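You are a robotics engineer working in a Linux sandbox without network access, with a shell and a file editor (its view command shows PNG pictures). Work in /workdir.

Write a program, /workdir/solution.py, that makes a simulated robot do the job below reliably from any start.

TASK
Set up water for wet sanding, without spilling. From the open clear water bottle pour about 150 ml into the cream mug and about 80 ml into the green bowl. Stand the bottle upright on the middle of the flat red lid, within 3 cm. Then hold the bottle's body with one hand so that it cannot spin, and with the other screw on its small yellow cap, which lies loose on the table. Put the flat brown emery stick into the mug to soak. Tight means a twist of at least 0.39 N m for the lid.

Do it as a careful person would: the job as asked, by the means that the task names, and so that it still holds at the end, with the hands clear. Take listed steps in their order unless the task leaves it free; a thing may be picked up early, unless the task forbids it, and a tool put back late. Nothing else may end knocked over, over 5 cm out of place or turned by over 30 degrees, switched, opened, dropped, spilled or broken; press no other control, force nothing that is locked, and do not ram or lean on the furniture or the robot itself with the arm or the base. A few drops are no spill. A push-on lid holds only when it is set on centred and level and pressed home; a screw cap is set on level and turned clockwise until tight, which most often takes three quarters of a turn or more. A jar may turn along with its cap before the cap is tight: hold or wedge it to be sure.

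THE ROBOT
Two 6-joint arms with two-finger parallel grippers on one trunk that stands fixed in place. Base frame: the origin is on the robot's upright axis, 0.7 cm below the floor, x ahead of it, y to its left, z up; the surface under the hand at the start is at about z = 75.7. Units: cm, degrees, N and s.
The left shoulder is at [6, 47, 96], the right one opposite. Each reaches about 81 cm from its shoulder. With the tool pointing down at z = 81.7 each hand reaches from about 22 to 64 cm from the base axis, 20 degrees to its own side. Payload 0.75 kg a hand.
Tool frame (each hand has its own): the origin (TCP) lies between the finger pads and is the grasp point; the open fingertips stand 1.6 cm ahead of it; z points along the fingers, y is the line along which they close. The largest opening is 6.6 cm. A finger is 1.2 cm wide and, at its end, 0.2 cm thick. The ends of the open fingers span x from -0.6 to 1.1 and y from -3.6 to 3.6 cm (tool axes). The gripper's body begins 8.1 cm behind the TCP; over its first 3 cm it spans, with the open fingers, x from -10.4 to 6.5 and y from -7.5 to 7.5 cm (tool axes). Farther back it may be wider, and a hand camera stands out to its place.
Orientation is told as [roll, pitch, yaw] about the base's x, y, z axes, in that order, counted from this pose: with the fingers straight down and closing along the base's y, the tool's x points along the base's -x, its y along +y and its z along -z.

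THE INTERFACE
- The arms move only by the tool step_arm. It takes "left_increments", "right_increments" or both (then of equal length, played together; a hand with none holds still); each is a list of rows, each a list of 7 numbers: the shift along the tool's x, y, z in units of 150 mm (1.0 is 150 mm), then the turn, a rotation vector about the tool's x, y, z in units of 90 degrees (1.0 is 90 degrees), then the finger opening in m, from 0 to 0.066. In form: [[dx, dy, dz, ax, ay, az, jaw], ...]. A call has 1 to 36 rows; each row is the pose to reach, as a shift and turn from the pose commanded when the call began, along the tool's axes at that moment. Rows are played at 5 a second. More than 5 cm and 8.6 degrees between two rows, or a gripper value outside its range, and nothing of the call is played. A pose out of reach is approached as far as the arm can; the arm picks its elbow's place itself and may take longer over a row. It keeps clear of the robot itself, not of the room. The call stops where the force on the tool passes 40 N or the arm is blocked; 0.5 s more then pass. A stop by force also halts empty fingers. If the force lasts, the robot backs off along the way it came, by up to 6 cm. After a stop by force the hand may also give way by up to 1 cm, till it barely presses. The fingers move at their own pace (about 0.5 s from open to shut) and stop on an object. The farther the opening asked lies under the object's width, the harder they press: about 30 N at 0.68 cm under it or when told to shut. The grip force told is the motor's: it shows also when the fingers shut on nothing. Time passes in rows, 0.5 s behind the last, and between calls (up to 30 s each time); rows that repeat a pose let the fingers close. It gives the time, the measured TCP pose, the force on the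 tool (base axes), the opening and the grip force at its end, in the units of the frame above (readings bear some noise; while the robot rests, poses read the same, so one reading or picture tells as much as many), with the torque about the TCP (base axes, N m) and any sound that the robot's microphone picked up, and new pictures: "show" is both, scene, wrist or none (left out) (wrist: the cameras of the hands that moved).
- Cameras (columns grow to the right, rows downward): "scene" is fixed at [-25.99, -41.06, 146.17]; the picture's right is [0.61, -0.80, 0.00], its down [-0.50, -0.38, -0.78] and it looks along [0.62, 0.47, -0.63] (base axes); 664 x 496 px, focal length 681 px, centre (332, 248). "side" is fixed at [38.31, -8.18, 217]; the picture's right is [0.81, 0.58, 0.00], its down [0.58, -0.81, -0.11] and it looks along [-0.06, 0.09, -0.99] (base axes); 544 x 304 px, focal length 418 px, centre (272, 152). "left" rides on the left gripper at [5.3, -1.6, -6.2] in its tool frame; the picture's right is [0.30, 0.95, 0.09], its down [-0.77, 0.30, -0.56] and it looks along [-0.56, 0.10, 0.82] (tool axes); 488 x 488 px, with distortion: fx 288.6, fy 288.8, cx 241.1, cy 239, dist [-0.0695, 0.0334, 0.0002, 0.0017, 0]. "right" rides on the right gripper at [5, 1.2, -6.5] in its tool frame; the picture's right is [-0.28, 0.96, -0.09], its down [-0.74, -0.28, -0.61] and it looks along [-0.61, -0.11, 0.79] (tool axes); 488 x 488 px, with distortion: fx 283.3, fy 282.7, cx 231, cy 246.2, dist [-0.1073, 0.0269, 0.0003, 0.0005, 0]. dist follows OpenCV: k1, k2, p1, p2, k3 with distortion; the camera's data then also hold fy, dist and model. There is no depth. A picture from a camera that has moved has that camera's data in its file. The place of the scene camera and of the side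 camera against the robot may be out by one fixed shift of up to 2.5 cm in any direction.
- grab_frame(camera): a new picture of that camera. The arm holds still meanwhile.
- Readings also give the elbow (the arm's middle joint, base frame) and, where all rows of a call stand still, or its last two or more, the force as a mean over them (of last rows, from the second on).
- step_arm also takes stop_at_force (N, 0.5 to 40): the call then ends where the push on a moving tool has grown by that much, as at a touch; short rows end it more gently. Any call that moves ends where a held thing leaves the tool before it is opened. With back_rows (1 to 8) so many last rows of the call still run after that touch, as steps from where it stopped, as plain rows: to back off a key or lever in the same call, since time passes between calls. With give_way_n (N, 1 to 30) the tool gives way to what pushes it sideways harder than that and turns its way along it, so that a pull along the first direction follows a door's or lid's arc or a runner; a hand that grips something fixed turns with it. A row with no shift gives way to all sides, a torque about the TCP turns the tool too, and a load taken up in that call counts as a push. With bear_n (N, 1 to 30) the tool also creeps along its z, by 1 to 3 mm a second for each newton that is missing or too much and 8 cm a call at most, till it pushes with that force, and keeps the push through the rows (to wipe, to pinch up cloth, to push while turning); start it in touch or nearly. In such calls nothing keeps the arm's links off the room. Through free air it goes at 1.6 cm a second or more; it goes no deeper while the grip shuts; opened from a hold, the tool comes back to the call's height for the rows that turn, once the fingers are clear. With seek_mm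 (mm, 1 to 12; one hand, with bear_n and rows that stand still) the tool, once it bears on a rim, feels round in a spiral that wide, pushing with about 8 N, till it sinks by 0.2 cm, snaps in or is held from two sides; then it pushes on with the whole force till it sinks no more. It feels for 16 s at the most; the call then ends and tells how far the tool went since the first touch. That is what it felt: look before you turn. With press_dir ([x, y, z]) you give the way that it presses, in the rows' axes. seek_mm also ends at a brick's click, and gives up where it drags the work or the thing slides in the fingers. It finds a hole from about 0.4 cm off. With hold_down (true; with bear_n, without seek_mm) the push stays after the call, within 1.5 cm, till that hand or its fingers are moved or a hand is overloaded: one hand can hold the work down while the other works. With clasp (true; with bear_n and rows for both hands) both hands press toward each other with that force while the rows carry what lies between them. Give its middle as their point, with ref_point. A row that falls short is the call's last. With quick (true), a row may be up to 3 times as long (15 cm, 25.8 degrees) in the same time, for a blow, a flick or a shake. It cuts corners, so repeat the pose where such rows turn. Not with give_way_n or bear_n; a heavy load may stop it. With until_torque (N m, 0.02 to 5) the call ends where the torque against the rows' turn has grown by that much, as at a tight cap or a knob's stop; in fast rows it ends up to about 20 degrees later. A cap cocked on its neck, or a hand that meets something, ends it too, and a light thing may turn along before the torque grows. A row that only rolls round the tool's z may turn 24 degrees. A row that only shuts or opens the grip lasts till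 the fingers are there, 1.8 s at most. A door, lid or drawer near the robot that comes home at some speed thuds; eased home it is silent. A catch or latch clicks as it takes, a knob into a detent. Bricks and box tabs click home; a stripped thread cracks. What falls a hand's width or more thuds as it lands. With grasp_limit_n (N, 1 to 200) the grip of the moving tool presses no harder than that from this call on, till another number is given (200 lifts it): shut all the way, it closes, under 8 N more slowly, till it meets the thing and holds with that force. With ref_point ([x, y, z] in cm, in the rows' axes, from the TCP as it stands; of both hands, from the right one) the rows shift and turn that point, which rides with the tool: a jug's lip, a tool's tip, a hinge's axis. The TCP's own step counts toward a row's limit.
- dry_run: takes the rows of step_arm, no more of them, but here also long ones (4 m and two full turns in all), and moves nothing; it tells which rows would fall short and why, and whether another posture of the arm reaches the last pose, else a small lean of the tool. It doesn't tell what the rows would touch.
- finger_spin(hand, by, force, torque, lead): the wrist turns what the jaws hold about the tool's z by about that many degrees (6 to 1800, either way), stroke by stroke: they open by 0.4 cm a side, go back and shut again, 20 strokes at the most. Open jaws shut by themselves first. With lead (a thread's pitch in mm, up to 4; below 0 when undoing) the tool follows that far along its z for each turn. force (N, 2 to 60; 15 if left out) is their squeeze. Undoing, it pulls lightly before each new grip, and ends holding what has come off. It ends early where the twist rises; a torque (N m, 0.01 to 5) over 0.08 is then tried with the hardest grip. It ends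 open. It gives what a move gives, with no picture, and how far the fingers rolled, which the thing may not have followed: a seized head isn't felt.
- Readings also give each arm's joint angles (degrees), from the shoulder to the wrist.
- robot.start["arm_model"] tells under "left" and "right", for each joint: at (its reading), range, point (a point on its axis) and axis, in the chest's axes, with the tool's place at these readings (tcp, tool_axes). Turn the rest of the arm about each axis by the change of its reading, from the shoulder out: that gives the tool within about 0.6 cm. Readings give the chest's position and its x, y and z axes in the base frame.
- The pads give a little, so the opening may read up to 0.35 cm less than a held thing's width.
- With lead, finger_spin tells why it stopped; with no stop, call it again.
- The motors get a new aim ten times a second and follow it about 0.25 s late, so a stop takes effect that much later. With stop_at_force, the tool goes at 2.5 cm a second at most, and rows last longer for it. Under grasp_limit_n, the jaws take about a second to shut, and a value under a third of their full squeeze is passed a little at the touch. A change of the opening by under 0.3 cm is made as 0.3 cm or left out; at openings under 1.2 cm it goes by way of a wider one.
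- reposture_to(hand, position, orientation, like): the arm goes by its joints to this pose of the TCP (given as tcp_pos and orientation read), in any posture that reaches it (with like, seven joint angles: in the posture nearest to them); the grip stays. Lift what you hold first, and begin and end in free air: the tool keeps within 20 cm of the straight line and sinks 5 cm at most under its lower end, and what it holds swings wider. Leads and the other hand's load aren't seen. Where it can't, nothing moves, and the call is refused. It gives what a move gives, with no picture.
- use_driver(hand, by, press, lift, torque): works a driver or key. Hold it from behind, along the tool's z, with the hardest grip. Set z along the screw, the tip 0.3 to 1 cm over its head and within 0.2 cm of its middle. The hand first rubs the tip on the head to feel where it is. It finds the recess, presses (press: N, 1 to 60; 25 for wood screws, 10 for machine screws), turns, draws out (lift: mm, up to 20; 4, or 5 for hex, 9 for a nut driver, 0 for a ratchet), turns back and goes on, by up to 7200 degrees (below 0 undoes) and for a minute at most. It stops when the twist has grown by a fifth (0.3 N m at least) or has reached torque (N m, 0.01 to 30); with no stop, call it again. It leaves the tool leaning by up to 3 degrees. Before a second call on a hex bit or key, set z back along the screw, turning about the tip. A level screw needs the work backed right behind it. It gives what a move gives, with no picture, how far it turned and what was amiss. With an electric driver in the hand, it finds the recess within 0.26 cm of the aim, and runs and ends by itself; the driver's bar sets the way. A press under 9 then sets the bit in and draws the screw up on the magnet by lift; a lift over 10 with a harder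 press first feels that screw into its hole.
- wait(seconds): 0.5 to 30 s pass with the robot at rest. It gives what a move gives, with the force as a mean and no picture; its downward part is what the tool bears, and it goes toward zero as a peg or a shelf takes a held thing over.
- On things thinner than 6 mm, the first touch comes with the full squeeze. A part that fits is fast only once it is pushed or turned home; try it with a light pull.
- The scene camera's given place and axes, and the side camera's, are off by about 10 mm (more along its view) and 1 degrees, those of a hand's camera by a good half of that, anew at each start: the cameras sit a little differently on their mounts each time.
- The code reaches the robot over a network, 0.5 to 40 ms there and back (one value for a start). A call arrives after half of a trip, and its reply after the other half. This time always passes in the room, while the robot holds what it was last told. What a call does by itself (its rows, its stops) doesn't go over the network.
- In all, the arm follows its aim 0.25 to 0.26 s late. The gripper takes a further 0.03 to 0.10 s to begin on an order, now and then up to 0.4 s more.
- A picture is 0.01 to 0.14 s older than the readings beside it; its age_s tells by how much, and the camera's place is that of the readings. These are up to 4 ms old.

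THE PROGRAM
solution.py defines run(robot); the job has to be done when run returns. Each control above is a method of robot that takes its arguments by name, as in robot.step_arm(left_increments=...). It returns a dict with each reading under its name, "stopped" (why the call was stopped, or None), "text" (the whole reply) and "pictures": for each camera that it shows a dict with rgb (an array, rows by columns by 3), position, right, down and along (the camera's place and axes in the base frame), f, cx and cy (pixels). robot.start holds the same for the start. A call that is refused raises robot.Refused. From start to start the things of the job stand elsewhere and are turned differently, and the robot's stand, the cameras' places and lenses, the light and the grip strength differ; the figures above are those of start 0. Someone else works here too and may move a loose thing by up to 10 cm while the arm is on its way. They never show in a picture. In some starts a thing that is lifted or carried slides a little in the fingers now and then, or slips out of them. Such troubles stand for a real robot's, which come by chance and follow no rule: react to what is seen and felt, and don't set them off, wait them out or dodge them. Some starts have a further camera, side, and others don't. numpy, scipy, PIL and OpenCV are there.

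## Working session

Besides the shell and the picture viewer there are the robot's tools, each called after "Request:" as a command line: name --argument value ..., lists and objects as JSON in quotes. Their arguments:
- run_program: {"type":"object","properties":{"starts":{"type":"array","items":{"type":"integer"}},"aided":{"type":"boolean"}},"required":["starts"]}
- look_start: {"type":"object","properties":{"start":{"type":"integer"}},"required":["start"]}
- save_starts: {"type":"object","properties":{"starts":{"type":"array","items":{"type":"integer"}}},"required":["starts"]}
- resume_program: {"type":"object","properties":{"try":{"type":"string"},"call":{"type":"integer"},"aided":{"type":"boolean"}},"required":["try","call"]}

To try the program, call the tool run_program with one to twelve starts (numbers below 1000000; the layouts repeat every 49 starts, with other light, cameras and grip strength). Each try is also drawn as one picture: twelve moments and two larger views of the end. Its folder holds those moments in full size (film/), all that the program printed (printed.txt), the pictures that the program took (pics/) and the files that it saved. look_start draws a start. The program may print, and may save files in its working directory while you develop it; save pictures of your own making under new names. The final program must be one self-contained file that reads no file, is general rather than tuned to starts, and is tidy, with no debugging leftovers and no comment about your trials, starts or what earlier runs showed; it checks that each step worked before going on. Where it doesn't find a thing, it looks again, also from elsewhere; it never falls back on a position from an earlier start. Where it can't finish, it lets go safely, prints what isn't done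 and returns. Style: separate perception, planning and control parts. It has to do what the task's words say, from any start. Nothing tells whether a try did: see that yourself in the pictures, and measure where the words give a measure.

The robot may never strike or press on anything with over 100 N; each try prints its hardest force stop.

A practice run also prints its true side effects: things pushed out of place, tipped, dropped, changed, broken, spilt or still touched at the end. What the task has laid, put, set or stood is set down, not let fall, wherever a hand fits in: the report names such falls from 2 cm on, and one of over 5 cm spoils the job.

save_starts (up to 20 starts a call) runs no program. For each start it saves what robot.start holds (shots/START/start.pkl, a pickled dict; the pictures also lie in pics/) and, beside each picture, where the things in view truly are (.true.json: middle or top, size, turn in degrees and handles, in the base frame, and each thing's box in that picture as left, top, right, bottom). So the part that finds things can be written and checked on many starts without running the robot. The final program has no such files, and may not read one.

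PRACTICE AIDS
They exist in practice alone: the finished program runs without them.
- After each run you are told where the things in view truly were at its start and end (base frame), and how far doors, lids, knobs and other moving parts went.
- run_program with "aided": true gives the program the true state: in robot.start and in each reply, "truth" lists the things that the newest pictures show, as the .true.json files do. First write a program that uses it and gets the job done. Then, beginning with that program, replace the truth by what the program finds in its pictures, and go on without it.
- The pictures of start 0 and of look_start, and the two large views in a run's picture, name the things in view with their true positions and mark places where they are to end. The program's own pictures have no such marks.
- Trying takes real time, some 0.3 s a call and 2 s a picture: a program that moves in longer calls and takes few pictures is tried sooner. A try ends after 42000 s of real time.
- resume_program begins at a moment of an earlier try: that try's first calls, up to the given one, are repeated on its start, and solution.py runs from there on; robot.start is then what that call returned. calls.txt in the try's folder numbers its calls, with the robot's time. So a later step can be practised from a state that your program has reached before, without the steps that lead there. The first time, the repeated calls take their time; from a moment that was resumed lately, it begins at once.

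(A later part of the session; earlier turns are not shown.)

```bash
cd /workdir; cat src/50_room* src/60_moves*
```

```text
# ---------------------------------------------------------------- planning: postures and routes

OPEN = 6.6
PARKED = np.array([10.0, -35.0, 115.0, 0.0, 70.0, 0.0])

# Balls (x, y, z, radius) that cover the hand, in the tool's frame, and what it carries, in that thing's frame.
FINGER_BALLS = np.array([[0, 0.2, 1.0, 0.55], [0, 0.45, -0.3, 1.0], [0, 0.9, -2.3, 1.7], [0, 1.3, -5.6, 2.8]])
HAND_BALLS = np.array([[0, 5.6, -9.3, 2.6], [0, -5.6, -9.3, 2.6], [0, 0, -11.6, 3.6], [0, 0, -15.5, 3.4],
                       [0, 0, -20, 3.6], [-4.5, 0, -12.5, 2.6], [-8, 0, -11, 3.2], [5.2, 0, -7.3, 2.6]])
NO_BALLS = np.zeros((0, 4))
LOAD_BALLS = {"bottle": np.array([[0, 0, 2.8, 3.5], [0, 0, 8, 3.3], [0, 0, 13, 3.3], [0, 0, 17, 2.0]]),
              "stick": np.array([[x, 0, 0.5, 0.9] for x in np.linspace(-7.2, 7.2, 7)])}

Plan = namedtuple("Plan", "cost side index tools joints", defaults=(np.inf, None, None, None, None))


def cheapest(plans):
    return min(plans, key=lambda plan: plan.cost, default=Plan())


class Limb:
    """An arm's shape and state. `grip` is the tool's pose in the frame of the thing held, which is `load`."""

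    def __init__(self, side, world):
        self.side, self.world, self.kinematics = side, world, world.kinematics[side]
        self.joints, self.opening = PARKED, OPEN
        self.hold(None, None)

    def hold(self, name, grip):
        self.load, self.grip, self.cargo = name, grip, NO_BALLS
        if name in LOAD_BALLS:
            self.cargo = np.c_[carry(inv(grip), LOAD_BALLS[name][:, :3]), LOAD_BALLS[name][:, 3]]
        return self

    def supposing(self, **state):
        limb = copy.copy(self)
        vars(limb).update(state)
        return limb

    @property
    def tool(self):
        return self.world.tool(self.side, self.joints)

    @property
    def held(self):
        """The frame at the foot of the thing held."""
        return self.tool @ inv(self.grip)

    @property
    def bend(self):
        return 1 if self.joints[4] > 0 else -1

    def solve(self, tools, bend):
        offsets, base, slack = self.world.arm_errors(self.side)
        return self.kinematics.inverse(inv(base) @ tools @ inv(slack), bend) - offsets

    def balls(self, joints):
        """Centres and radii of the balls that cover the arm, and the tool's pose."""
        offsets, base, slack = self.world.arm_errors(self.side)
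        elbow, wrist, tool = self.kinematics.links(joints + offsets)
        tool = base @ tool @ slack
        finger = FINGER_BALLS + [0, self.opening / 2, 0, 0]
        hand = np.vstack([finger, finger * [1, -1, 1, 1], HAND_BALLS, self.cargo])
        links = [elbow + (end - elbow) * part for end, parts in
                 ((wrist, (0.2, 0.4, 0.6, 0.8)), (self.kinematics.shoulder, (0, 0.22, 0.44))) for part in parts]
        centres = np.concatenate([carry(tool, hand[:, :3]), np.stack(links, axis=-2)], axis=-2)
        return centres, np.r_[hand[:, 3], [3.8] * 4, [4.5] * 3], tool

    def strain(self, joints):
        """How awkward postures are: near a joint's limit, stretched out or folded up."""
        margin, elbow = self.kinematics.margin(joints), joints[..., 2]
        cost = 2 * ramp(margin, 15, 3) + 6 * ramp(elbow, 75, 35) ** 2 + 2 * ramp(elbow, 145, 165)
        return np.where((margin > 3) & (elbow > 35), cost, np.inf)


class Room:
    """What an arm has to keep clear of: table, bench, things, clutter and, if given, the other arm."""

    def __init__(self, world, ignore=(), other=None):
        self.world = world
        self.blocks = [(world.stand(name), *BLOCKS[name]) for name in world.places if name not in ignore]
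        if "mug" in world.handles:
            self.blocks.append((world.stand("mug") @ pose(EX * 5.8), 1.2, 0, 0.9, 8.6))
        self.blocks += [(pose(), BENCH_EDGE, 61, 0, BENCH_TOP), (pose(EX * -20), 0, 0, 8, 200)]
        self.blocks += [(pose(arm.shoulder), 0, 0, 7, 3) for arm in world.kinematics.values()]
        self.other = list(zip(*other.balls(other.joints)[:2])) if other else []

    def gaps(self, points):
        """Distance from points to what stands on the table or beside it."""
        gaps = np.full(points.shape[:-1], np.inf)
        for stand, *footprint, height in self.blocks:
            level, over = footprint_gap(points, stand, *footprint), points[..., 2] - stand[2, 3] - height
            gaps = np.minimum(gaps, np.hypot(np.maximum(level, 0), np.maximum(over, 0)))
        for centre, radius in self.other:
            gaps = np.minimum(gaps, norm(points - centre, axis=-1) - radius - 0.5)
        return gaps

    def clutter_gaps(self, points):
        gaps, cells = np.full(points.shape[:-1], np.inf), np.moveaxis(points[..., :2] - GRID[0, 0], -1, 0)
        for distances, height in self.world.clutter or ():
            level = ndimage.map_coordinates(distances, cells, order=1, cval=99.0)
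            gaps = np.minimum(gaps, np.hypot(level, np.maximum(points[..., 2] - self.world.table_height - height, 0)))
        return gaps

    def rate(self, limb, joints):
        """For each posture: the least clearance, a cost for being close to things, and the tool's pose."""
        centres, radii, tool = limb.balls(joints)
        floor = self.world.table_height + (0 if self.world.clutter else BOTTLE_HEIGHT + 3)
        gaps = np.minimum(self.gaps(centres), centres[..., 2] - floor) - radii
        crowding = np.exp(-np.maximum(np.minimum(gaps, self.clutter_gaps(centres) - radii + 0.5), 0)).sum(axis=-1)
        return gaps.min(axis=-1), crowding, tool


def choose(limb, room, tools, costs=0.0):
    """The best of many short paths of the tool (paths by poses), which have costs of their own."""
    bends = [limb.bend] if limb.load == "bottle" else [-1, 1]
    joints = np.concatenate([limb.solve(tools, bend) for bend in bends])
    costs = np.tile(np.broadcast_to(costs, len(tools)), len(bends))
    swing = np.abs(np.diff(joints, axis=1)).max(axis=(1, 2), initial=0)
    awkward = limb.strain(joints) + 3 * ramp(np.abs(joints[..., 4]), 28, 5) ** 2
    costs = costs + awkward.max(axis=1) + (swing / 60) ** 4 + np.abs(joints[:, 0] - limb.joints).max(axis=1) / 300
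    order = [i for i in np.argsort(costs) if costs[i] < 40]
    best = Plan()
    for first in range(0, len(order), 100):
        some = order[first:first + 100]
        if costs[some[0]] > best.cost:
            break
        clearance, crowding, _ = room.rate(limb, joints[some])
        totals = np.where(clearance.min(axis=1) > 0, costs[some] + 2 * crowding.max(axis=1), np.inf)
        i = some[totals.argmin()]
        best = cheapest([best, Plan(totals.min(), limb.side, i % len(tools), tools[i % len(tools)], joints[i])])
    return best


def waypoints(limb, goal):
    """Postures that a route may pass: above its ends, drawn back from them, and mixtures of the two."""
    nodes = []
    for end in (limb.joints, goal):
        raised = shifted(limb.world.tool(limb.side, end), np.outer([5, 11, 20], EZ))
        nodes += list(limb.solve(raised, np.sign(end[4])))
        for wrist in (limb.joints[3:], goal[3:]):
            nodes += [np.r_[end[0], shoulder, elbow, wrist] for shoulder, elbow in
                      ((end[1] - 25, end[2] + 15), (-35, 115), (-15, 140))]
    return np.array([limb.joints, goal] + [q for q in nodes if limb.kinematics.margin(q) > 2])


def route(limb, room, goal):
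    """Corners of a clear way through joint space."""
    nodes = waypoints(limb, goal)
    at_ends = room.rate(limb, nodes[:2])[0]
    lengths = np.abs((nodes[:, None] - nodes) * [1, 1, 1, 0.5, 0.5, 0.4]).max(axis=2)
    costs, checked = lengths + 8.0, set()
    while True:
        total, after = dijkstra(costs, indices=1, return_predecessors=True)
        if np.isinf(total[0]):
            raise Failed(f"no clear way for the {limb.side} arm")
        way = [0]
        while way[-1] != 1:
            way.append(after[way[-1]])
        edges = {tuple(sorted(edge)) for edge in zip(way, way[1:])} - checked
        if not edges:
            return nodes[way]
        checked |= edges
        for a, b in edges:
            joints = np.linspace(nodes[a], nodes[b], int(lengths[a, b] / 1.5) + 2)
            clearance, crowding, tool = room.rate(limb, joints)
            from_ends = np.abs(joints[:, None] - nodes[:2])[..., :3].max(axis=2)
            blocked = clearance < np.minimum((at_ends - 0.3 + 0.1 * from_ends).min(axis=1), 1.8)
            if limb.load == "bottle":
                lean = 1 - (tool @ inv(limb.grip))[:, 2, 2]
                blocked, crowding = blocked | (lean > max(0.3, lean[0] + 0.02, lean[-1] + 0.02)), crowding + lean / 4
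            costs[a, b] = costs[b, a] = np.inf if blocked.any() else costs[a, b] + 15 * crowding.sum()


# ---------------------------------------------------------------- planning: grasps, views and the moves of each step

def pinch(along, pitch, roll):
    """A grip by the fingertips, whose lowest corner stays just over the table."""
    axes = tool_axes(180, pitch, roll)
    height = 0.2 + 0.55 * np.sin(np.radians(pitch)) + 0.7 * abs(np.cos(np.radians(pitch)))
    return pose([along, 0, height] - 1.1 * axes[:, 2], axes)


GRIPS = {"bottle": [pose(10 * EZ, tool_axes(0, pitch)) for pitch in (15, 24)],
         "cap": [pinch(0, 90, 0)] + [pinch(0, pitch, roll) for pitch in (70, 52) for roll in (0, 180)],
         "stick": [pinch(6, pitch, roll) for pitch in (52, 70, 90, 110) for roll in (0, 180)]}
STEADYING_GRIP = pose(9 * EZ, tool_axes(0, 14))
WIDTHS = {"bottle": 5.8, "cap": 2.9, "stick": 1.7}
OPENINGS = {"bottle": OPEN, "cap": 4.6, "stick": 3.6}
YAWS = np.arange(0, 360, 10)
EASY = 22.0

# The lip's way as the bottle tips: tilt, distance short of the vessel's middle, height over the table.
LIP_WAYS = {"mug": np.array([[55, 3.5, 16.0], [64, 1.2, 13.2], [72, 0.5, 12.3], [82, 0.5, 11.6], [95, 0.5, 11.4]]),
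            "bowl": np.array([[60, 4.0, 14.5], [70, 2.5, 11.0], [80, 1.5, 8.2], [88, 1.5, 7.6], [98, 1.5, 7.4]])}


def way_to_grip(name, grip):
    """Three poses of the tool in the thing's frame: to look from, to go in from, and the grip itself.

    The open fingers barely span the bottle, so they come down over its shoulder, which centres it.
    """
    if name == "bottle":
        return shifted(grip, [[-6, 0, 17 - grip[2, 3]], [0, 0, 17 - grip[2, 3]], [0, 0, 0]])
    return grip @ pose(np.outer([-9, -3, 0], EZ))


def plan_approach(limb, name, grip, stands, costs=0.0, other=None):
    """How the hand gets to a thing in a grip, or away from it, at the best of some stands."""
    yaws = np.zeros(1) if SHAPES[name].long else YAWS
    tools = (stands[:, None] @ spun(EZ, yaws)).reshape(-1, 1, 4, 4) @ way_to_grip(name, grip)
    room = Room(limb.world, [name] + ["bottle"] * int(stands[0, 2, 3] > limb.world.table_height + 10), other)
    costs = np.repeat(np.broadcast_to(costs, len(stands)), len(yaws))
    return choose(limb.supposing(opening=OPENINGS[name], cargo=NO_BALLS), room, tools, costs)


def after_grasp(limb, name, grip, joints):
    return limb.supposing(joints=joints, opening=WIDTHS[name]).hold(name, grip)


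def plan_grasp(limb, name, use):
    """The approach that best serves a use of the thing; the plan's index tells its grip."""
    plans = []
    for index, grip in enumerate(GRIPS[name]):
        plan = plan_approach(limb, name, grip, limb.world.stand(name)[None])
        if plan.side:
            cost = plan.cost + use(after_grasp(limb, name, grip, plan.joints[0])).cost
            plans.append(plan._replace(cost=cost, index=index))
    return cheapest([Plan()] + plans)


def use_costs(limb, name, use):
    """What a use of a thing would cost this arm in each of the grips."""
    return np.array([use(after_grasp(limb, name, grip, PARKED * [1, 1, 1, 1, -1, 1])).cost for grip in GRIPS[name]])


def free_stands(world, name, count=10):
    """Stands on bare cloth for a thing, as near to both shoulders as can be."""
    room = Room(world, [name])
    yaws = np.arange(0, 360, 45) if SHAPES[name].long else np.zeros(1)
    stands = pose(world.free_spots[:, None], turn(EZ, yaws))
    length = BLOCKS[name][0] * np.outer(np.linspace(-1, 1, 9), EX)
    points = carry(stands, length)
    gaps = np.minimum(room.gaps(points), room.clutter_gaps(points)).min(axis=2) - sum(BLOCKS[name][1:3])
    reach = np.max([norm(world.free_spots - arm.shoulder, axis=1) for arm in world.kinematics.values()], axis=0)
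    chosen = []
    for i in np.argsort(reach - 2 * np.minimum(gaps.max(axis=1), 4)):
        if gaps[i].max() > 2 and all(norm(world.free_spots[i] - world.free_spots[k]) > 4.5 for k in chosen):
            chosen.append(i)
    return stands[chosen[:count]][gaps[chosen[:count]] > 2]


def relay(taker, name, use):
    """A use for whoever has the thing: to set it down where the taker can pick it up for the real use."""
    taker = taker.supposing().hold(None, None)
    later, stands = use_costs(taker, name, use), free_stands(taker.world, name)
    best = [i for i in np.argsort(later)[:3] if later[i] < np.inf]
    if not best or not len(stands):
        return lambda limb: Plan()
    costs = [min(later[i] + plan_approach(taker, name, GRIPS[name][i], stand[None]).cost for i in best)
             for stand in stands]
    return lambda limb: plan_approach(limb, name, limb.grip, stands, costs)


def plan_view(limb, target, distances, elevations, other=None, subject=None, unlike=()):
    """A posture in which the hand camera sees a point, different from some earlier postures."""
    world = limb.world
    distance, azimuth, elevation, roll = combinations(distances, YAWS[::2], elevations, YAWS[::4])
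    axes = tool_axes(azimuth, elevation, roll)
    aim = [0.55 * MIRROR[limb.side], -0.55, 1] if limb.load == "bottle" else [0, -0.3, 1]
    eyes = pose(target - axes[..., 2] * distance[:, None], axes)
    tools = eyes @ inv(world.mount(limb.side) @ pose(axes=turn_onto(EZ, aim)))
    sight = np.linspace(eyes[:, :3, 3], target + EZ, 14, axis=1)[:, 1:]
    carried = [arm.load for arm in (limb, other) if arm]
    costs = 15 * ramp(Room(world, carried + [subject], other).gaps(sight).min(axis=1), 2.5, 0) * bool(subject)
    costs = costs + 0.15 * (distance - distances[0]) + 0.1 * np.abs(elevation - elevations[0])
    for joints in unlike:
        apart = small_vector(inv(world.tool(limb.side, joints)) @ tools)
        costs = costs + 6 * np.exp(-norm(apart[:, :3], axis=1) / 15) + 6 * np.exp(-norm(apart[:, 3:], axis=1) / 50)
    if limb.load == "bottle":
        costs = np.where((tools @ inv(limb.grip))[:, 2, 2] > 0.55, costs, np.inf)
    return choose(limb, Room(world, carried, other), tools[:, None], costs)


def tipped_bottle(world, vessel, toward, spin, tilts):
    """Frames of the bottle as it tips toward an azimuth over a vessel; `spin` turns it about its own axis."""
    way = LIP_WAYS[vessel]
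    short, height = (np.interp(tilts, way[:, 0], way[:, k]) for k in (1, 2))
    lips = pose(np.stack([-short, 0 * short, height], axis=-1), turn(EY, tilts))
    return (pose(world.foot(vessel), turn(EZ, toward)) @ lips
            @ pose([-LIP_RADIUS, 0, -BOTTLE_HEIGHT], turn(EZ, spin)))


POUR_CHOICES = combinations(YAWS, [spin for spin in range(-110, 111, 10) if abs(spin) > 20])


def plan_pour(vessel, limb):
    toward, spin = POUR_CHOICES
    tools = tipped_bottle(limb.world, vessel, toward[:, None], spin[:, None], LIP_WAYS[vessel][:, 0]) @ limb.grip
    return choose(limb, Room(limb.world, ["bottle"]), tools, 2 * ramp(abs(spin), 80, 30))


def plan_standing(limb):
    """The bottle goes on the lid's middle, a little toward the nearer arm if that is far off."""
    lid = limb.world.stand("lid")
    near = min((carry(inv(lid), arm.shoulder) * [1, 1, 0] for arm in limb.world.kinematics.values()), key=norm)
    stand = lid @ pose(unit(near) * [1.5, 0.5, 0] * ramp(norm(near), 48, 52) + LID_HEIGHT * EZ)
    return plan_approach(limb, "bottle", limb.grip, stand[None])


def plan_capping(limb, other=None):
    return plan_approach(limb, "cap", limb.grip, pose(limb.world.foot("bottle") + CAP_SEAT * EZ)[None], other=other)


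def plan_soaking(limb):
    """The stick goes into the mug with its abrasive end first, leaning nearly as it will rest."""
    yaw, lean = combinations(YAWS, [-26, -20, -14, 14, 20, 26])
    ends = np.array([[0.3, 0, 13.0], [0.6, 0, 7.0], [1.8, 0, 1.5]]) * np.c_[np.sign(lean), lean * 0, lean**0][:, None]
    sticks = pose(ends, turn(EY, -90 - lean)[:, None]) @ pose([8, 0, -0.5])
    tools = pose(limb.world.foot("mug"), turn(EZ, yaw))[:, None] @ sticks @ limb.grip
    bare = limb.supposing(opening=OPENINGS["stick"], cargo=NO_BALLS)
    return choose(bare, Room(limb.world, ["stick"]), tools, 0.15 * abs(abs(lean) - 23))
```

```bash
cd /workdir; cat src/70_arm* src/80_job* src/90_steps*
```

```text
# ---------------------------------------------------------------- control: one arm

class Stopped(Failed):
    """A move ended early."""


class Link:
    """The robot, with its newest readings."""

    def __init__(self, robot):
        self.robot, self.readings = robot, robot.start

    def call(self, name, **arguments):
        try:
            reply = getattr(self.robot, name)(**arguments)
        except self.robot.Refused as refusal:
            raise Failed(f"the robot refused {name}: {refusal}")
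        if "left_tcp_pos" in reply:
            self.readings = reply
        return reply


class Arm(Limb):
    """Moves an arm, making up for the friction and the sag of its soft joints."""

    FRICTION = np.array([0.07, 1.0, 0.28, 0.0, 0.1, 0.1])
    LEARNING = np.array([1, 1, 1, 0.6, 0.6, 0.6])

    def __init__(self, side, world, link):
        super().__init__(side, world)
        self.link, self.other = link, None
        self.sag = np.array([0, -0.7, -0.2, 0, 0, 0.0])
        self.read()
        self.jaw = min(self.opening, OPEN)
        self.command = self.aim = self.joints + self.sag

    def read(self):
        self.joints, self.opening = read_joints(self.link.readings, self.side), self.reading("opening")

    def reading(self, name):
        return self.link.readings[f"{self.side}_{name}"]

    def call(self, name, **arguments):
        reply = self.link.call(name, **arguments)
        self.read()
        self.other.read()
        if "commanded pose is now the measured" in reply["text"]:
            self.command = self.aim = self.joints
        return reply

    def step(self, moves, **options):
        """Play rows, given as shifts and turns from the commanded pose."""
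        rows = np.c_[moves / np.repeat([15, 90], 3), np.full(len(moves), self.jaw / 100)]
        return self.call("step_arm", **{self.side + "_increments": rows.round(6).tolist()}, **options)

    def play(self, path, learn=True):
        """Go through joint readings, one to a row."""
        commands = [self.command]
        for wanted in path + self.sag:
            moving = np.abs(wanted - self.aim) > 0.04
            command = np.where(moving, wanted + np.sign(wanted - self.aim) * self.FRICTION, commands[-1])
            self.aim = np.where(moving, wanted, self.aim)
            rows = int(self.efforts(np.array([commands[-1], command]), 4.7, 8.2)[0]) + 1
            commands += list(np.linspace(commands[-1], command, rows + 1)[1:])
        commands = commands[1:] + commands[-1:]
        for part in np.array_split(commands, -(-len(commands) // 36)):
            moves = small_vector(inv(self.kinematics.forward(self.command)) @ self.kinematics.forward(part))
            self.command = part[-1]
            stopped = self.step(moves)["stopped"]
            if stopped:
                self.command = self.aim = self.joints
                raise Stopped(stopped)
        if learn:
            self.sag = np.clip(self.sag + self.LEARNING * (self.aim - self.joints - self.sag), -4, 2)

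    def efforts(self, path, shift, spin):
        """How many rows each piece of a joint path takes, at so many cm and degrees to the row."""
        tools = self.kinematics.forward(path)
        moves = small_vector(inv(tools[:-1]) @ tools[1:])
        swings = np.abs(np.diff(path, axis=0)).max(axis=1)
        return np.max([norm(moves[:, :3], axis=1) / shift, norm(moves[:, 3:], axis=1) / spin, swings / 12], axis=0)

    def glide(self, corners, pace, learn=True):
        """Go through the corners of a joint path at `pace` cm a row, starting and ending gently."""
        path = np.vstack([np.linspace(a, b, 12) for a, b in zip(corners, corners[1:])])
        done = np.r_[0, np.cumsum(self.efforts(path, pace, min(3 * pace, 7)))]
        rows = np.arange(int(done[-1]) + 3)
        speeds = np.minimum(np.minimum(rows, rows[::-1]) + 1, 3)
        times = np.cumsum(speeds) / speeds.sum() * done[-1]
        self.play(np.stack([np.interp(times, done, angles) for angles in path.T], axis=1), learn)

    def follow(self, tools):
        """Joint readings for poses of the tool, in the arm's present posture."""
        path = self.solve(tools, self.bend)
        if self.kinematics.margin(path).min() < 0 or np.abs(np.diff(path, axis=0, prepend=[self.joints])).max() > 60:
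            raise Failed(f"a move is out of the {self.side} arm's reach")
        return path

    def line(self, *tools, pace=1.5, learn=True):
        self.glide(self.follow(through([self.tool, self.tool, *tools], 1.0, 3.0)), pace, learn)

    def settle(self, tool, within=0.12):
        for _ in range(3):
            if norm(self.tool[:3, 3] - tool[:3, 3]) > within:
                self.line(tool)

    def travel(self, goal):
        """Go to a posture by a clear way."""
        for attempt in range(4):
            if np.abs(self.joints - goal).max() < (6 if attempt else 1):
                return
            corners = route(self, Room(self.world, [self.load, self.other.load], self.other), goal)
            try:
                self.glide(corners, (2.0 if self.load else 3.2) / (1 + attempt))
            except Stopped:
                if self.load and not self.grips_something():
                    raise
        if np.abs(self.joints - goal).max() > 6:
            raise Failed(f"the {self.side} arm is held up on its way")

    def park(self):
        if np.abs(self.joints - PARKED)[:3].max() > 4:
            self.travel(np.r_[PARKED[:3], np.clip(self.joints[3:], [-170, -40, -170], [170, 40, 170])])

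    def set_jaw(self, opening, rows=3, **options):
        self.jaw = opening
        self.step(np.zeros((rows, 6)), **options)

    def grips_something(self):
        return abs(self.opening - WIDTHS[self.load]) < 0.9


# ---------------------------------------------------------------- control: looking and handling

SQUEEZES = {"bottle": 22, "cap": 15, "stick": 20}


class Worker:
    """Both arms and all cameras: finds things, picks them up and sets them down."""

    def __init__(self, robot):
        self.link = Link(robot)
        self.world = World(robot.start, {side: Kinematics(side, robot.start) for side in MIRROR})
        self.arms = {side: Arm(side, self.world, self.link) for side in MIRROR}
        for side, arm in self.arms.items():
            arm.other = self.arms[OTHER[side]]
        self.fixed = [source for source in robot.start["pictures"] if source not in MIRROR]

    def pictures(self, *sources):
        for picture in self.world.slack:
            picture.tints.clear()
        replies = [(source, self.link.call("grab_frame", camera=source)) for source in sources]
        return [self.world.develop(source, reply["pictures"][source], self.link.readings) for source, reply in replies]

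    def survey(self):
        """Look over the table from above with both hands until every thing is found."""
        world, start = self.world, self.link.readings
        pictures = [world.develop(source, data, start) for source, data in start["pictures"].items()]
        world.build(pictures)
        for spread in (10, 25, 45):
            middle = np.median([world.foot(name) for name in world.places] or [[38, 0, NOMINAL_TABLE]], axis=0)
            for arm in self.arms.values():
                arm.other.park()
                seen_from = []
                for across in np.linspace(spread, -spread, 5):
                    plan = plan_view(arm, middle + across * EY, (42, 52, 65), (60, 72, 48, 38), arm.other, None, seen_from)
                    if plan.side:
                        arm.travel(plan.joints[0])
                        seen_from.append(arm.joints)
                        pictures += self.pictures(arm.side)
            arm.park()
            pictures += self.pictures(*self.fixed)
            world.build(pictures)
            if len(world.places) == len(SHAPES):
                break
        else:
            raise Failed("not found: " + ", ".join(set(SHAPES) - set(world.places)))
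        for name in ("mug", "stick"):
            world.find_handle(name, pictures)
        world.learn_cloth(pictures)
        world.map_table(pictures)

    def glance(self, arm, name, fixed=True):
        """Update the world by new pictures. Tells whether this hand's camera shows the thing."""
        world = self.world
        pictures = self.pictures(arm.side, *(self.fixed if fixed else ()))
        world.put(name, *world.places[name].where)
        shown = False
        for thing in set(SHAPES) - {arm.load, arm.other.load}:
            before = world.places[thing]
            found = world.observe(thing, pictures, needed=0.6, within=14)
            shown |= thing == name and any(sighting.picture is pictures[0] for sighting in found)
            if world.places[thing] is not before and thing in world.handles:
                world.find_handle(thing, pictures)
        world.adjust()
        return shown

    def find(self, name):
        """Look for a thing around its last place, from ever farther off."""
        world, pictures, seen_from = self.world, [], []
        for distance in (28, 32, 40, 50, 55, 60):
            plan = cheapest(plan_view(arm, world.frame(name)[:3, 3], (distance, distance + 10), (65, 80, 50), arm.other,
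                                      name, [q for side, q in seen_from if side == arm.side])
                            for arm in self.arms.values() if not arm.load)
            if plan.side:
                self.arms[plan.side].travel(plan.joints[0])
                seen_from.append((plan.side, plan.joints[0]))
                pictures += self.pictures(plan.side, *self.fixed)
                found = world.observe(name, pictures, needed=0.7, within=distance / 2)
                if any(sighting.picture.source in MIRROR for sighting in found):
                    world.adjust()
                    if name in world.handles:
                        world.find_handle(name, pictures)
                    return
        raise Failed(f"the {name} is not to be seen")

    def reach(self, arm, name, grip, plan):
        """Bring the open fingers round a thing, guided by the hand camera. Tells whether it was still there."""
        world, planned = self.world, self.world.stand(name)
        if abs(arm.opening - OPENINGS[name]) > 0.3:
            arm.set_jaw(OPENINGS[name], 1)
        arm.travel(plan.joints[0])
        way = inv(planned) @ plan.tools
        for stage in (0, 1):
            if not self.glance(arm, name, fixed=stage == 0) or norm((world.stand(name) @ way)[2, :3] - plan.tools[2, :3]) > 2:
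                arm.line(plan.tools[0])
                return False
            arm.line(world.stand(name) @ way[1], pace=1.0)
        arm.settle(world.stand(name) @ way[1])
        arm.line(world.stand(name) @ way[2], pace=0.5)
        arm.settle(world.stand(name) @ way[2], 0.2)
        return True

    def grasp(self, arm, name):
        arm.set_jaw(0, 5, grasp_limit_n=SQUEEZES[name])
        grip = inv(self.world.stand(name)) @ arm.tool
        if not SHAPES[name].long:
            grip = spun(EZ, 90 - heading(grip[:3, 1])) @ grip
        arm.hold(name, shifted(grip, -grip[1, 3] * EY))

    def let_go(self, arm):
        """Open the fingers and draw back the way they came."""
        name, stand, grip = arm.load, arm.held, arm.grip
        arm.set_jaw(OPENINGS[name])
        arm.hold(None, None)
        look, near, _ = stand @ way_to_grip(name, grip)
        arm.line(near, pace=0.6)
        arm.line(look)

    def pick_up(self, name, plan):
        arm = self.arms[plan.side]
        if not arm.other.load:
            arm.other.park()
        if not self.reach(arm, name, GRIPS[name][plan.index], plan):
            self.find(name)
            return
        self.grasp(arm, name)
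        if arm.grips_something():
            arm.line(shifted(arm.tool, 7 * EZ), pace=1.0)
        if not arm.grips_something():
            self.let_go(arm)
            self.find(name)

    def lower(self, arm, plan):
        """Set the thing held on its stand."""
        stand = plan.tools[2] @ inv(arm.grip)
        if not arm.other.load:
            arm.other.park()
        arm.travel(plan.joints[1])
        arm.line(shifted(plan.tools[2], 1.2 * EZ), pace=1.0)
        arm.settle(shifted(plan.tools[2], 1.2 * EZ), 0.2)
        arm.line(shifted(plan.tools[2], -(0.8 if arm.load == "bottle" else 0.15) * EZ), pace=0.25)
        height = stand[2, 3] - self.world.table_height
        self.world.put(arm.load, *arm.held[:2, 3], height * (height > 1), heading(stand[:3, 0]))
        if arm.load in self.world.handles:
            self.world.handles[arm.load] = heading(stand[:3, 0])

    def take(self, name, use):
        """Get a thing into a hand that can make this use of it, by way of the other hand if need be."""
        for _ in range(8):
            holder = next((arm for arm in self.arms.values() if arm.load == name), None)
            if holder:
                direct = use(holder)
                plan = Plan()
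                if direct.cost > min(use_costs(holder.other, name, use)) + 5 or not direct.side:
                    plan = relay(holder.other, name, use)(holder)
                if plan.side:
                    self.lower(holder, plan)
                    self.let_go(holder)
                elif direct.side:
                    return holder, direct
                else:
                    break
            else:
                free = [arm for arm in self.arms.values() if not arm.load]
                plan = cheapest(plan_grasp(arm, name, use) for arm in free)
                if not plan.side:
                    plan = cheapest(plan_grasp(arm, name, relay(arm.other, name, use)) for arm in free)
                if not plan.side:
                    break
                self.pick_up(name, plan)
        raise Failed(f"the {name} could not be taken in a way that serves")


# ---------------------------------------------------------------- control: the steps of the job

class Job(Worker):
    pass
```

```bash
cd /workdir/dev; cat mk.sh ed.py harness.py f1.py q1.py h1.py h2.py common.py sh.py
```

```text
#!/bin/sh
cat /workdir/src/*.py > /workdir/dev/sol.py
[ -n "$1" ] && cat /workdir/dev/sol.py /workdir/dev/harness.py /workdir/dev/$1.py > /workdir/solution.py
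exit 0
class F:
    def __init__(s,n):
        import glob; s.p=glob.glob(f'/workdir/src/{n}*')[0]; s.s=open(s.p).read()
    def __enter__(s): return s
    def __exit__(s,t,*a):
        if t is None: open(s.p,'w').write(s.s)
    def __call__(s,a,b,n=1):
        assert s.s.count(a)>=1,('missing',a)
        assert n==0 or s.s.count(a)==n,('count',s.s.count(a),a)
        s.s=s.s.replace(a,b)
    def span(s,a,z,b):
        i=s.s.index(a); j=s.s.index(z,i+1) if z else len(s.s); s.s=s.s[:i]+b+s.s[j:]


# ================================================================ DEV HARNESS
import pickle,time,traceback,functools
np.set_printoptions(suppress=True,precision=2,linewidth=200)
class Spy:
    def __init__(s,robot):
        s.r=robot; s.start=robot.start; s.Refused=robot.Refused; s.log=[('start',{},robot.start)]; s.truth={}; s.stack=[]; s.upd(robot.start); s.clock=0; s.notes=[]
    def upd(s,o):
        s.clock=o.get('clock',getattr(s,'__dict__').get('clock',0))
        for t in o.get('truth') or []:
            n=t['name']
            if n=='lid': n='cap' if t['size'][0]<6 else 'lid'
            n={'water bottle':'bottle','emery stick':'stick'}.get(n,n)
            if n=='bowl' and n in s.truth and norm(np.subtract(t['centre'],s.truth[n]['centre']))>11: continue
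            s.truth[n]=t
    def __getattr__(s,name):
        def f(**k):
            t=time.time(); o=getattr(s.r,name)(**k); s.log.append((name,dict(k,tag='/'.join(s.stack),real=time.time()-t),o)); s.upd(o)
            if o.get('stopped'): say('STOP',o['stopped'][:200])
            ex=[l for l in o.get('text','').split('\n') if not l.startswith(('left_','right_','clock','chest','stopped','left joints','right joints','stops so far')) and l.strip()]
            if name!='grab_frame' and ex and not all(l.startswith(('played','all ','waited')) for l in ex): say('TEXT',name,ex)
            return o
        return f
def say(*a): print(f'[{len(SPY.log)-1} t={SPY.clock:.0f}]'+' '*len(SPY.stack),*a)
def true_foot(n):
    t=SPY.truth.get(n)
    if not t: return np.full(3,np.nan)
    c=np.array([*t['centre'][:2],t['foot_top_z'][0]])
    return c-1.9*turn(EZ,t['yaw'])@EX if n=='mug' else c
def short(v):
    if isinstance(v,Plan): return f'Plan({v.cost:.1f} {v.side} #{v.index} {v.joints[-1].round() if v.side else ""})'
    if isinstance(v,Limb): return v.side
    if isinstance(v,(str,int,bool,np.bool_)) or v is None: return str(v)
    if isinstance(v,float): return f'{v:.2f}'
    if isinstance(v,tuple): return '('+','.join(map(short,v))+')'
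    if isinstance(v,np.ndarray): return str(v[:3,3].round(1) if v.shape==(4,4) else v.round(1) if v.size<7 else '#')
    return '.'
def trace(cls,name,after=None,before=True):
    g=getattr(cls,name,None)
    if g is None: return
    @functools.wraps(g)
    def f(self,*a,**k):
        d=f"{getattr(self,'side','')[:1]} {name}({', '.join(map(short,a))})"
        if before: say(d)
        SPY.stack.append(name+''.join(':'+x for x in a if isinstance(x,str))); t=time.process_time()
        try: r=g(self,*a,**k)
        except Exception as e:
            SPY.stack.pop(); say(d,'RAISED',repr(e)[:150]); raise
        SPY.stack.pop(); t=time.process_time()-t
        if after or r is not None: say(d,'->',short(r),after(self,*a) if after else '',f'cpu {t:.1f}' if t>1 else '')
        return r
    setattr(cls,name,f)
def arm_state(a): return f"q={a.joints.round()} sag={a.sag.round(1)} F={a.reading('wrist_force')} jaw={a.opening} {a.reading('finger_force')}"
def world_state(j,*a):
    W=j.world; new=list(W.newest.values()); out=[]
    for n in W.places:
        s=''.join(f'{s.picture.source[:2]}{s.cover*10:.0f}' for s in W.places[n].sightings if s.picture in new)
        out.append(f"{n} {(W.foot(n)-true_foot(n) if SPY.truth else W.foot(n)).round(1)} {s}")
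    SPY.notes.append((len(SPY.log)-1,dict(errors=W.errors.copy(),table=W.table_height,places={n:m.where.copy() for n,m in W.places.items()},frames={k:p.frame.copy() for k,p in W.newest.items()},cloths=dict(W.cloths),mounts={k:W.mount(k) for k in W.mounts},grips={k:(a.load,a.grip) for k,a in j.arms.items()},tools={k:a.tool for k,a in j.arms.items()},handles=dict(W.handles))))
    if a and isinstance(a[0],Limb): out.append(f'slack {small_vector(W.arm_errors(a[0].side)[2])}')
    return '; '.join(out)
trace(Arm,'travel',lambda s,g:f'dq={(s.joints-g).round(1)} '+arm_state(s),False)
trace(Arm,'line',lambda s,*T:f'err={s.tool[:3,3]-T[-1][:3,3]} {turn_of(s.tool[:3,:3]@T[-1][:3,:3].T).round(1)} '+arm_state(s),False)
trace(Arm,'set_jaw',lambda s,*T:arm_state(s),False)
for n_ in ('survey','glance','find'): trace(Worker,n_,world_state,n_!='glance')
for n_ in ('reach','let_go','pick_up','lower','take'): trace(Worker,n_)
trace(Worker,'grasp',lambda s,a,n:f'grip {a.grip[:3,3]}',False)
def dump():
    pickle.dump(SPY.log,open('log.pkl','wb')); pickle.dump(SPY.notes,open('notes.pkl','wb'))
def save_world(j,name):
    W=copy.copy(j.world); W.marks=[]; W.fingers=[]; W.slack={}; W.newest={}; W.places={n:Mark(n,m.where) for n,m in W.places.items()}
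    pickle.dump({k:v for k,v in vars(W).items() if k not in('kinematics','places')}|{'places':{n:m.where for n,m in W.places.items()}},open(name,'wb'))
real_run=globals().get('run')
def main(robot): real_run(robot)
def run(robot):
    global SPY
    SPY=Spy(robot); t=time.time()
    try: main(SPY)
    except Exception: print(traceback.format_exc())
    dump(); print('REAL',round(time.time()-t),'CPU',round(time.process_time()),'SIM',SPY.clock); print(' '*1500+'.')

def main(robot):
    j=Job(robot); j.survey(); W=j.world; save_world(j,'world.pkl'); say(W.errors.round(1),W.handles)
    for v in PORTIONS:
        arm,plan=j.take('bottle',partial(plan_pour,v))
        j.pictures(arm.side)
        arm.other.park(); arm.travel(plan.joints[0]); say('pour',[c[plan.index] for c in POUR_CHOICES],plan.joints.round())
        arm.settle(plan.tools[0])
        view=plan_view(arm.other,W.foot(v)+EZ*BLOCKS[v][3],(22,28,36),(60,70,50),arm.other,v); say(short(view))
        if view.side: arm.other.travel(view.joints[0]); j.glance(arm.other,v)
        j.glance(arm,v)
        say('held',carry(arm.held,[0,0,10.65]),angle_between(arm.held[:3,2],EZ),SPY.truth.get('bottle'))
    arm,plan=j.take('bottle',plan_standing)
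    j.lower(arm,plan); j.pictures(arm.side,'scene'); say('held',carry(arm.held,[0,0,10.65]),angle_between(arm.held[:3,2],EZ),SPY.truth.get('bottle'),SPY.truth.get('lid'))
    j.let_go(arm); j.glance(arm,'bottle')
    arm,plan=j.take('stick',plan_soaking); j.pictures(arm.side)
    arm.other.park(); arm.travel(plan.joints[0]); j.glance(arm,'mug'); say(SPY.truth.get('stick'),carry(arm.held,[0,0,.5]))
    arm.line(plan.tools[0]); arm.line(*plan.tools[1:],pace=.8); j.pictures(arm.side,'scene'); say(SPY.truth.get('stick'))
    j.let_go(arm); j.pictures(arm.side,'scene'); say(SPY.truth.get('stick'))
    arm,plan=j.take('cap',plan_capping); j.pictures(arm.side)
    arm.other.park(); arm.travel(plan.joints[0]); j.glance(arm,'bottle')
    plan=plan_capping(arm); arm.line(plan.tools[1]); j.glance(arm,'bottle'); say(SPY.truth.get('cap'),arm.held[:3,3],SPY.truth.get('bottle'))
# offline planning over all layouts from truth
import sys,time,warnings; warnings.simplefilter('ignore')
from common import load,mugc
from sol import *
def truth_world(s):
    st,tr,ot=load(s); W=World(st,{h:Kinematics(h,st) for h in MIRROR})
    P=[W.develop(c,d,st) for c,d in st['pictures'].items()]
    W.table[:]=tr['bottle']['foot_top_z'][0]
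    for n,t in tr.items():
        c=mugc(t) if n=='mug' else t['centre'][:2]; W.put(n,*c,0,t['yaw'])
    W.handles={'mug':tr['mug']['yaw'],'stick':tr['stick']['yaw']+180}
    W.map_table(P); W.clutter=[(np.full(GRID.shape[:2],50.),1.)]
    cells=np.dstack([GRID, np.full(GRID.shape[:2], W.table_height)]); among=np.zeros(GRID.shape[:2],np.uint8)
    cv2.fillConvexPoly(among,cv2.convexHull(np.array([(W.foot(n)[:2]-GRID[0,0])[::-1] for n in W.places],np.int32)),1); W.free_spots=cells[ndimage.distance_transform_edt(1-among)<3]
    return W
def take(W,A,name,use,log):
    for _ in range(4):
        h=next((a for a in A.values() if a.load==name),None)
        if h:
            o=A[OTHER[h.side]]; d=use(h); p=Plan()
            if d.cost>min(use_costs(o,name,use))+5 or not d.side: p=relay(o,name,use)(h)
            if p.side:
                S=p.tools[2]@inv(h.grip); W.put(name,*S[:2,3],0,heading(S[:3,0])); h.hold(None,None); log.append('>')
                if name in W.handles: W.handles[name]=heading(S[:3,0])
            elif d.side: log.append(f'={h.side[0].upper()}{d.cost:.0f}e{d.joints[:,2].min():.0f} '); return h,d
            else: break
        else:
            p=cheapest(plan_grasp(a,name,use) for a in A.values())
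            if not p.side: p=cheapest(plan_grasp(a,name,relay(A[OTHER[a.side]],name,use)) for a in A.values())
            if not p.side: break
            a=A[p.side]; a.joints=p.joints[0]; a.opening=WIDTHS[name]; a.hold(name,GRIPS[name][p.index]); log.append(f'{p.side[0]}{p.index}:{p.cost:.0f}')
    log.append('=FAIL '); return None,None
if __name__=='__main__':
  for s in eval(sys.argv[1]):
    W=truth_world(s); A={h:Limb(h,W) for h in MIRROR}; log=[]; t=time.time()
    for v in PORTIONS:
        log.append(v+' '); h,p=take(W,A,'bottle',partial(plan_pour,v),log)
        if h: log.append(f's{POUR_CHOICES[1][p.index]} ')
    log.append('lid '); h,p=take(W,A,'bottle',plan_standing,log)
    if h: W.put('bottle',*(p.tools[2]@inv(h.grip))[:2,3],2.5)
    for a in A.values(): a.hold(None,None)
    if 'cap' in W.places: log.append('cap '); take(W,A,'cap',plan_capping,log); del W.places['cap']
    for a in A.values(): a.hold(None,None)
    log.append('spin '+' '.join(f"{plan_capping(after_grasp(a,'cap',GRIPS['cap'][0],PARKED)).cost:.0f}/{plan_approach(A[OTHER[a.side]],'bottle',STEADYING_GRIP,W.stand('bottle')[None]).cost:.0f}" for a in A.values()))
    log.append(' stick '); take(W,A,'stick',plan_soaking,log)
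    print(s,''.join(log),f'{time.time()-t:.0f}s',flush=True)
import sys,warnings,pickle; warnings.simplefilter('ignore')
from common import runlog,rundir,pics,state,sheet,lab,truth
import sol
from sol import *
np.set_printoptions(suppress=True,precision=2,linewidth=200)
def overlay(s,t=''):
    im=s.picture.rgb.copy(); P,N=s.shape.outline(s.picture,s.frame); px=s.picture.project(carry(s.frame,P))
    for p,n in zip(px,N): cv2.line(im,tuple((p*16).astype(int)),tuple(((p+n*4)*16).astype(int)),(255,0,255),1,cv2.LINE_AA,4)
    return lab(im,f'{t} {s.fit:.2f} {s.cover:.2f}')
def held_pics(runs,name):
    for r in runs:
        L=runlog(r); N=pickle.load(open(rundir(r)+'/notes.pkl','rb'))
        for i,t,c,d in pics(L,['left','right']):
            st=state(L,i)
            if abs(st[c+'_opening']-WIDTHS[name])<.6 and st[c+'_finger_force']>5:
                ns=[n for k,n in sorted(N,key=lambda n:abs(n[0]-i)) if n['grips'][c][0]==name]
                if not ns: continue
                n=ns[0]; p=Picture(c,d,st,n['cloths'][c]); p.frame=n['mounts'][c]
                for sg in (1,-1): p.hide((FINGER_CORNERS + EY * p.jaw / 2) * [1, sg, 1])
                yield f'{r} {i}',p,n['grips'][c][1]
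def fit(p,g,S):
    return max((Sighting(p,S,inv(g)@pose(EZ*(S.lift+d)),24) for d in np.arange(-3.6,2,.9)),key=lambda s:s.cover)
if __name__=='__main__':
    D=list(held_pics(['12_1','12_7','12_10'],'bottle')); S=HeldBottle()
    F=[fit(p,g,S) for t,p,g in D]
    for (t,p,g),s in zip(D,F): print(t,round(s.fit,2),round(s.cover,2),small_vector(pose(-EZ*10)@g@s.frame))
    sheet([overlay(s,t[0]) for s,t in zip(F,D)],4,'../tmp/a.png',.75)
    R=[]
    for r in (2.9,3.0,3.1,3.2):
      for a in (6.3,6.45,6.6):
        for b in (11.9,12.05,12.2):
            S.borders=np.vstack([circle(r,h-10,90) for h in (a,b)]); G=[Sighting(s.picture,S,s.frame,12) for s in F]
            R.append((np.mean([s.fit for s in G]),r,a,b,*np.median([small_vector(pose(-EZ*10)@d[2]@s.frame) for s,d in zip(G,D)],0)))
    print(np.array(sorted(R)[::-1][:8]))
from h1 import *
from scipy.optimize import minimize
def arc(radius,height,half,count):
    a=np.radians(np.linspace(-half,half,count)); return np.c_[-radius*np.cos(a),radius*np.sin(a),np.full(count,height)]
def marks(r,lo,hi,rr=1.6,zr=19.85):
    return np.stack([np.vstack([arc(r,lo+.1,55,14),arc(r,hi+.1,55,22),arc(rr,zr,95,14)]),np.vstack([arc(r,lo-.1,55,14),arc(r,hi-.12,55,22),arc(rr+.35,zr,95,14)])])
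def votes(p,frames,M):
    px=p.project(carry(frames,M.reshape(-1,3))); v=sample(p.tint('print'),px).reshape(-1,2,M.shape[1]); ok=p.shows(px).reshape(v.shape).all(1)
    return ((v[:,0]-v[:,1])*ok).mean(1)
def fitg(p,g,M,x=None):
    base=inv(g)@pose(EZ*g[2,3]); fr=lambda x:base@small_pose(x)@pose(-EZ*g[2,3])
    if x is None:
        X=np.array(combinations(np.arange(-1.5,1.6,.3),[0],np.arange(-4,2,.12),[0],np.arange(-12,13,1.5),[0])).T; x=X[votes(p,fr(X),M).argmax()]
    X=np.array(combinations(*[[-1,0,1]]*5,[0])).T*[.2,.1,.1,1,1,0]
    for k in (1,1,.6,.6,.3,.3,.3,.15,.15):
        v=votes(p,fr(x+X*k),M); x=x+X[v.argmax()]*k
    return x,v.max(),fr(x)
D=list(held_pics(['12_1','12_7','12_10'],'bottle'))
M=marks(3.05,6.3,11.7); X=[fitg(p,g,M)[0] for t,p,g in D]
R=[]
for r in (2.9,3.05,3.2):
  for lo in (6.0,6.2,6.4,6.6):
    for d in (5.2,5.35,5.5,5.65,5.8):
        G=[fitg(p,g,marks(r,lo,lo+d),x+[r-3.05,0,11.7-lo-d,0,0,0]) for (t,p,g),x in zip(D,X)]
        R.append((np.mean([g[1] for g in G]),r,lo,lo+d,*np.median([g[0] for g in G[:8]],0)))
R=np.array(sorted(R)[::-1]); print(R[:10].round(3)); M=marks(*R[0,1:4]); ims=[]
for t,p,g in D:
    x,v,f=fitg(p,g,M); print(t,round(v,2),x); im=p.rgb.copy()
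    for q in p.project(carry(f,M[0])): cv2.circle(im,tuple((q*16).astype(int)),24,(255,0,255),-1,cv2.LINE_AA,4)
    ims.append(lab(im,t))
sheet(ims[::2]+[(D[3][1].tint('print')*255).astype(np.uint8)],4,'../tmp/a.png',.75)
import pickle, json, glob, numpy as np, cv2
def load(s):
    st=pickle.load(open(f'/workdir/shots/{s}/start.pkl','rb'))
    tr={}
    other={}
    for f in glob.glob(f'/workdir/shots/{s}/pics/*.true.json'):
        for t in json.load(open(f))['things']:
            n=t['name']
            if n=='lid': n='cap' if t['size'][0]<6 else 'lid'
            n={'water bottle':'bottle','emery stick':'stick'}.get(n,n)
            if n=='bowl' and n in tr and tr[n]['centre'][0]<t['centre'][0]-3: continue
            if n in('cap','lid','bottle','stick','mug','bowl'): tr[n]=t
            else: other[(n,tuple(t['centre']))]=t
    return st,tr,list(other.values())
def sheet(ims,cols,path,scale=1):
    h=max(i.shape[0] for i in ims); w=max(i.shape[1] for i in ims)
    rows=(len(ims)+cols-1)//cols
    S=np.zeros((rows*h,cols*w,3),np.uint8)
    for k,i in enumerate(ims):
        if i.ndim==2: i=np.dstack([i]*3)
        S[k//cols*h:k//cols*h+i.shape[0],k%cols*w:k%cols*w+i.shape[1]]=i
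    if scale!=1: S=cv2.resize(S,None,fx=scale,fy=scale,interpolation=cv2.INTER_AREA if scale<1 else cv2.INTER_CUBIC)
    cv2.imwrite(path,S[:,:,::-1])
def runlog(n):
    d=sorted(glob.glob(f'/workdir/runs/{int(n):03d}_*'))[0]
    return pickle.load(open(d+'/log.pkl','rb'))
def pics(L,cams=None,tags=None):
    out=[]
    for i,(n,k,o) in enumerate(L):
        for c,p in (o.get('pictures') or {}).items():
            if (cams is None or c in cams) and (tags is None or k.get('tag') in tags or i in tags): out.append((i,k.get('tag'),c,p))
    return out
def lab(im,t):
    im=np.ascontiguousarray(im).copy(); cv2.putText(im,t,(3,14),0,.5,(0,0,0),3); cv2.putText(im,t,(3,14),0,.5,(255,255,0),1); return im
def truth(o):
    T={}
    for t in o.get('truth') or []:
        n=t['name']
        if n=='lid': n='cap' if t['size'][0]<6 else 'lid'
        T[{'water bottle':'bottle','emery stick':'stick'}.get(n,n)]=t
    return T
from scipy.spatial.transform import Rotation as Rot
from scipy.optimize import least_squares
np.set_printoptions(suppress=True,precision=2,linewidth=200)
class Cam:
    def __init__(s,p):
        s.p=np.array(p['position'],float); s.R=Rot.from_matrix(np.array([p['right'],p['down'],p['along']]).T).as_matrix()
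        s.f=np.array([p['f'],p.get('fy',p['f'])]); s.c=np.array([p['cx'],p['cy']]); s.d=np.array(p.get('dist',np.zeros(5)),float); s.rgb=p['rgb']
    def moved(s,x):
        import copy; c=copy.copy(s); c.p=s.p+x[:3]; c.R=Rot.from_rotvec(x[3:6],degrees=True).as_matrix()@s.R; return c
    def proj(s,P):
        Q=(np.asarray(P,float)-s.p)@s.R; x=Q[...,0]/Q[...,2]; y=Q[...,1]/Q[...,2]; r=x*x+y*y; k1,k2,p1,p2,k3=s.d
        g=1+k1*r+k2*r*r+k3*r**3
        return np.stack([x*g+2*p1*x*y+p2*(r+2*x*x),y*g+p1*(r+2*y*y)+2*p2*x*y],-1)*s.f+s.c
    def ray(s,uv):
        K=np.array([[s.f[0],0,s.c[0]],[0,s.f[1],s.c[1]],[0,0,1]])
        n=cv2.undistortPoints(np.asarray(uv,float).reshape(-1,1,2),K,s.d).reshape(-1,2)
        d=np.c_[n,np.ones(len(n))]@s.R.T; return d/np.linalg.norm(d,axis=1)[:,None]
def corners(t):
    c=np.array(t['centre']); c[2]=np.mean(t['foot_top_z']); S=np.array([[a,b,d] for a in(-1,1) for b in(-1,1) for d in (-1,1)])*np.array(t['size'])/2
    return c+S@Rot.from_euler('z',t['yaw'],degrees=True).as_matrix().T
def circle(c,r,n=60,R=np.eye(3)):
    a=np.linspace(0,2*np.pi,n,endpoint=False); return np.asarray(c)+np.c_[r*np.cos(a),r*np.sin(a),0*a]@R.T
def truecam(s,c):
    st=pickle.load(open(f'/workdir/shots/{s}/start.pkl','rb')); C=Cam(st['pictures'][c]); H,W=C.rgb.shape[:2]
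    T=[t for t in json.load(open(f'/workdir/shots/{s}/pics/000_{c}.true.json'))['things'] if 'box' in t and t.get('tilt')==0]
    def res(x):
        r=[]
        for t in T:
            u=C.moved(x).proj(corners(t)); b=np.r_[u.min(0),u.max(0)]; B=np.array(t['box'])
            ok=(B>0)&(B<np.array([W,H,W,H])-1); r+=list((b-B)[ok])
        return np.r_[r,x*0.1]
    f=least_squares(res,np.zeros(6),loss='soft_l1')
    return C,f.x,np.sqrt(np.mean(f.fun**2)),len(f.fun)-6
def mugc(t):
    a=np.radians(t['yaw']); return np.array(t['centre'][:2])-1.9*np.array([np.cos(a),np.sin(a)])
def rrect(a,b,r,n=12):
    P=[]
    for k,(sx,sy) in enumerate([(1,1),(-1,1),(-1,-1),(1,-1)]):
        t=np.linspace(0,np.pi/2,n)+k*np.pi/2; P.append(np.c_[sx*(a-r)+r*np.cos(t),sy*(b-r)+r*np.sin(t),0*t])
    return np.vstack(P)
def curves(t):
    n=t['name']; c=np.array(t['centre']); z0,z1=t['foot_top_z']; R=Rot.from_euler('z',t['yaw'],degrees=True).as_matrix()
    at=lambda z:np.array([c[0],c[1],z])
    if n=='water bottle': return [circle(at(z0),2.8),circle(at(z0+6.5),3.2),circle(at(z0+12.3),3.2),circle(at(z0+19.6),1.6),circle(at(z1),1.3)]
    if n=='mug':
        m=mugc(t); return [circle([*m,z0],3.8),circle([*m,z1],3.9),np.array([at(z0+5.5)+R@[5.8,.5,0],at(z0+5.5)+R@[5.8,-.5,0]])]
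    if n=='bowl': return [circle(at(z1),6.2),circle(at(z0),3.5)]
    if n=='lid' and t['size'][0]<6: return [circle(at(z0),1.6),circle(at(z1),1.6)]
    if n=='lid': return [at(z)+rrect(8.5,4.9,2.5)@R.T for z in (z0,z1)]
    if n=='emery stick': return [at(z)+rrect(8,.9,.01)@R.T for z in (z0,z1)]
    return [corners0(t)]
corners0=corners
def corners(t):
    P=np.vstack(curves(t)); lo,hi=P.min(0),P.max(0)
    return np.array([[a,b,d] for a in(lo[0],hi[0]) for b in(lo[1],hi[1]) for d in (lo[2],hi[2])])
def draw(im,C,cs,col=(0,255,255),k=1,closed=True):
    for P in cs:
        if ((P-C.p)@C.R[:,2]).min()<1: continue
        u=(C.proj(P)+0.5)*k-0.5
        if np.abs(u).max()<5000: cv2.polylines(im,[np.round(u*16).astype(np.int32)],closed,col,1,cv2.LINE_AA,4)
    return im
def up(im,k): return cv2.resize(im,None,fx=k,fy=k,interpolation=cv2.INTER_CUBIC)
def rundir(n):
    n=str(n); a,_,b=n.partition('_')
    return sorted(glob.glob(f'/workdir/runs/{int(a):03d}_start{b or "*"}*' if not b else f'/workdir/runs/{int(a):03d}_start{b}'))[0]
def runlog(n): return pickle.load(open(rundir(n)+'/log.pkl','rb'))
from xlib import rpy2R
def toolcam(o,h,p=None):
    C=Cam(p or o['pictures'][h]); R=rpy2R(o[h+'_orientation']); t=np.array(o[h+'_tcp_pos'])
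    C.p=R.T@(C.p-t); C.R=R.T@C.R; return C
def state(L,i):
    while 'left_tcp_pos' not in L[i][2]: i-=1
    return L[i][2]
import sys
from common import *
L=runlog(sys.argv[1]); cams=sys.argv[2].split(',') if sys.argv[2]!='all' else None
tags=[int(t) if t.isdigit() else t for t in sys.argv[3].split(',')] if len(sys.argv)>3 and sys.argv[3]!='all' else None
cols=int(sys.argv[4]) if len(sys.argv)>4 else 4
sc=float(sys.argv[5]) if len(sys.argv)>5 else 1
sheet([lab(p['rgb'],f'{i} {t} {c}') for i,t,c,p in pics(L,cams,tags)],cols,'/workdir/tmp/a.png',sc)
```

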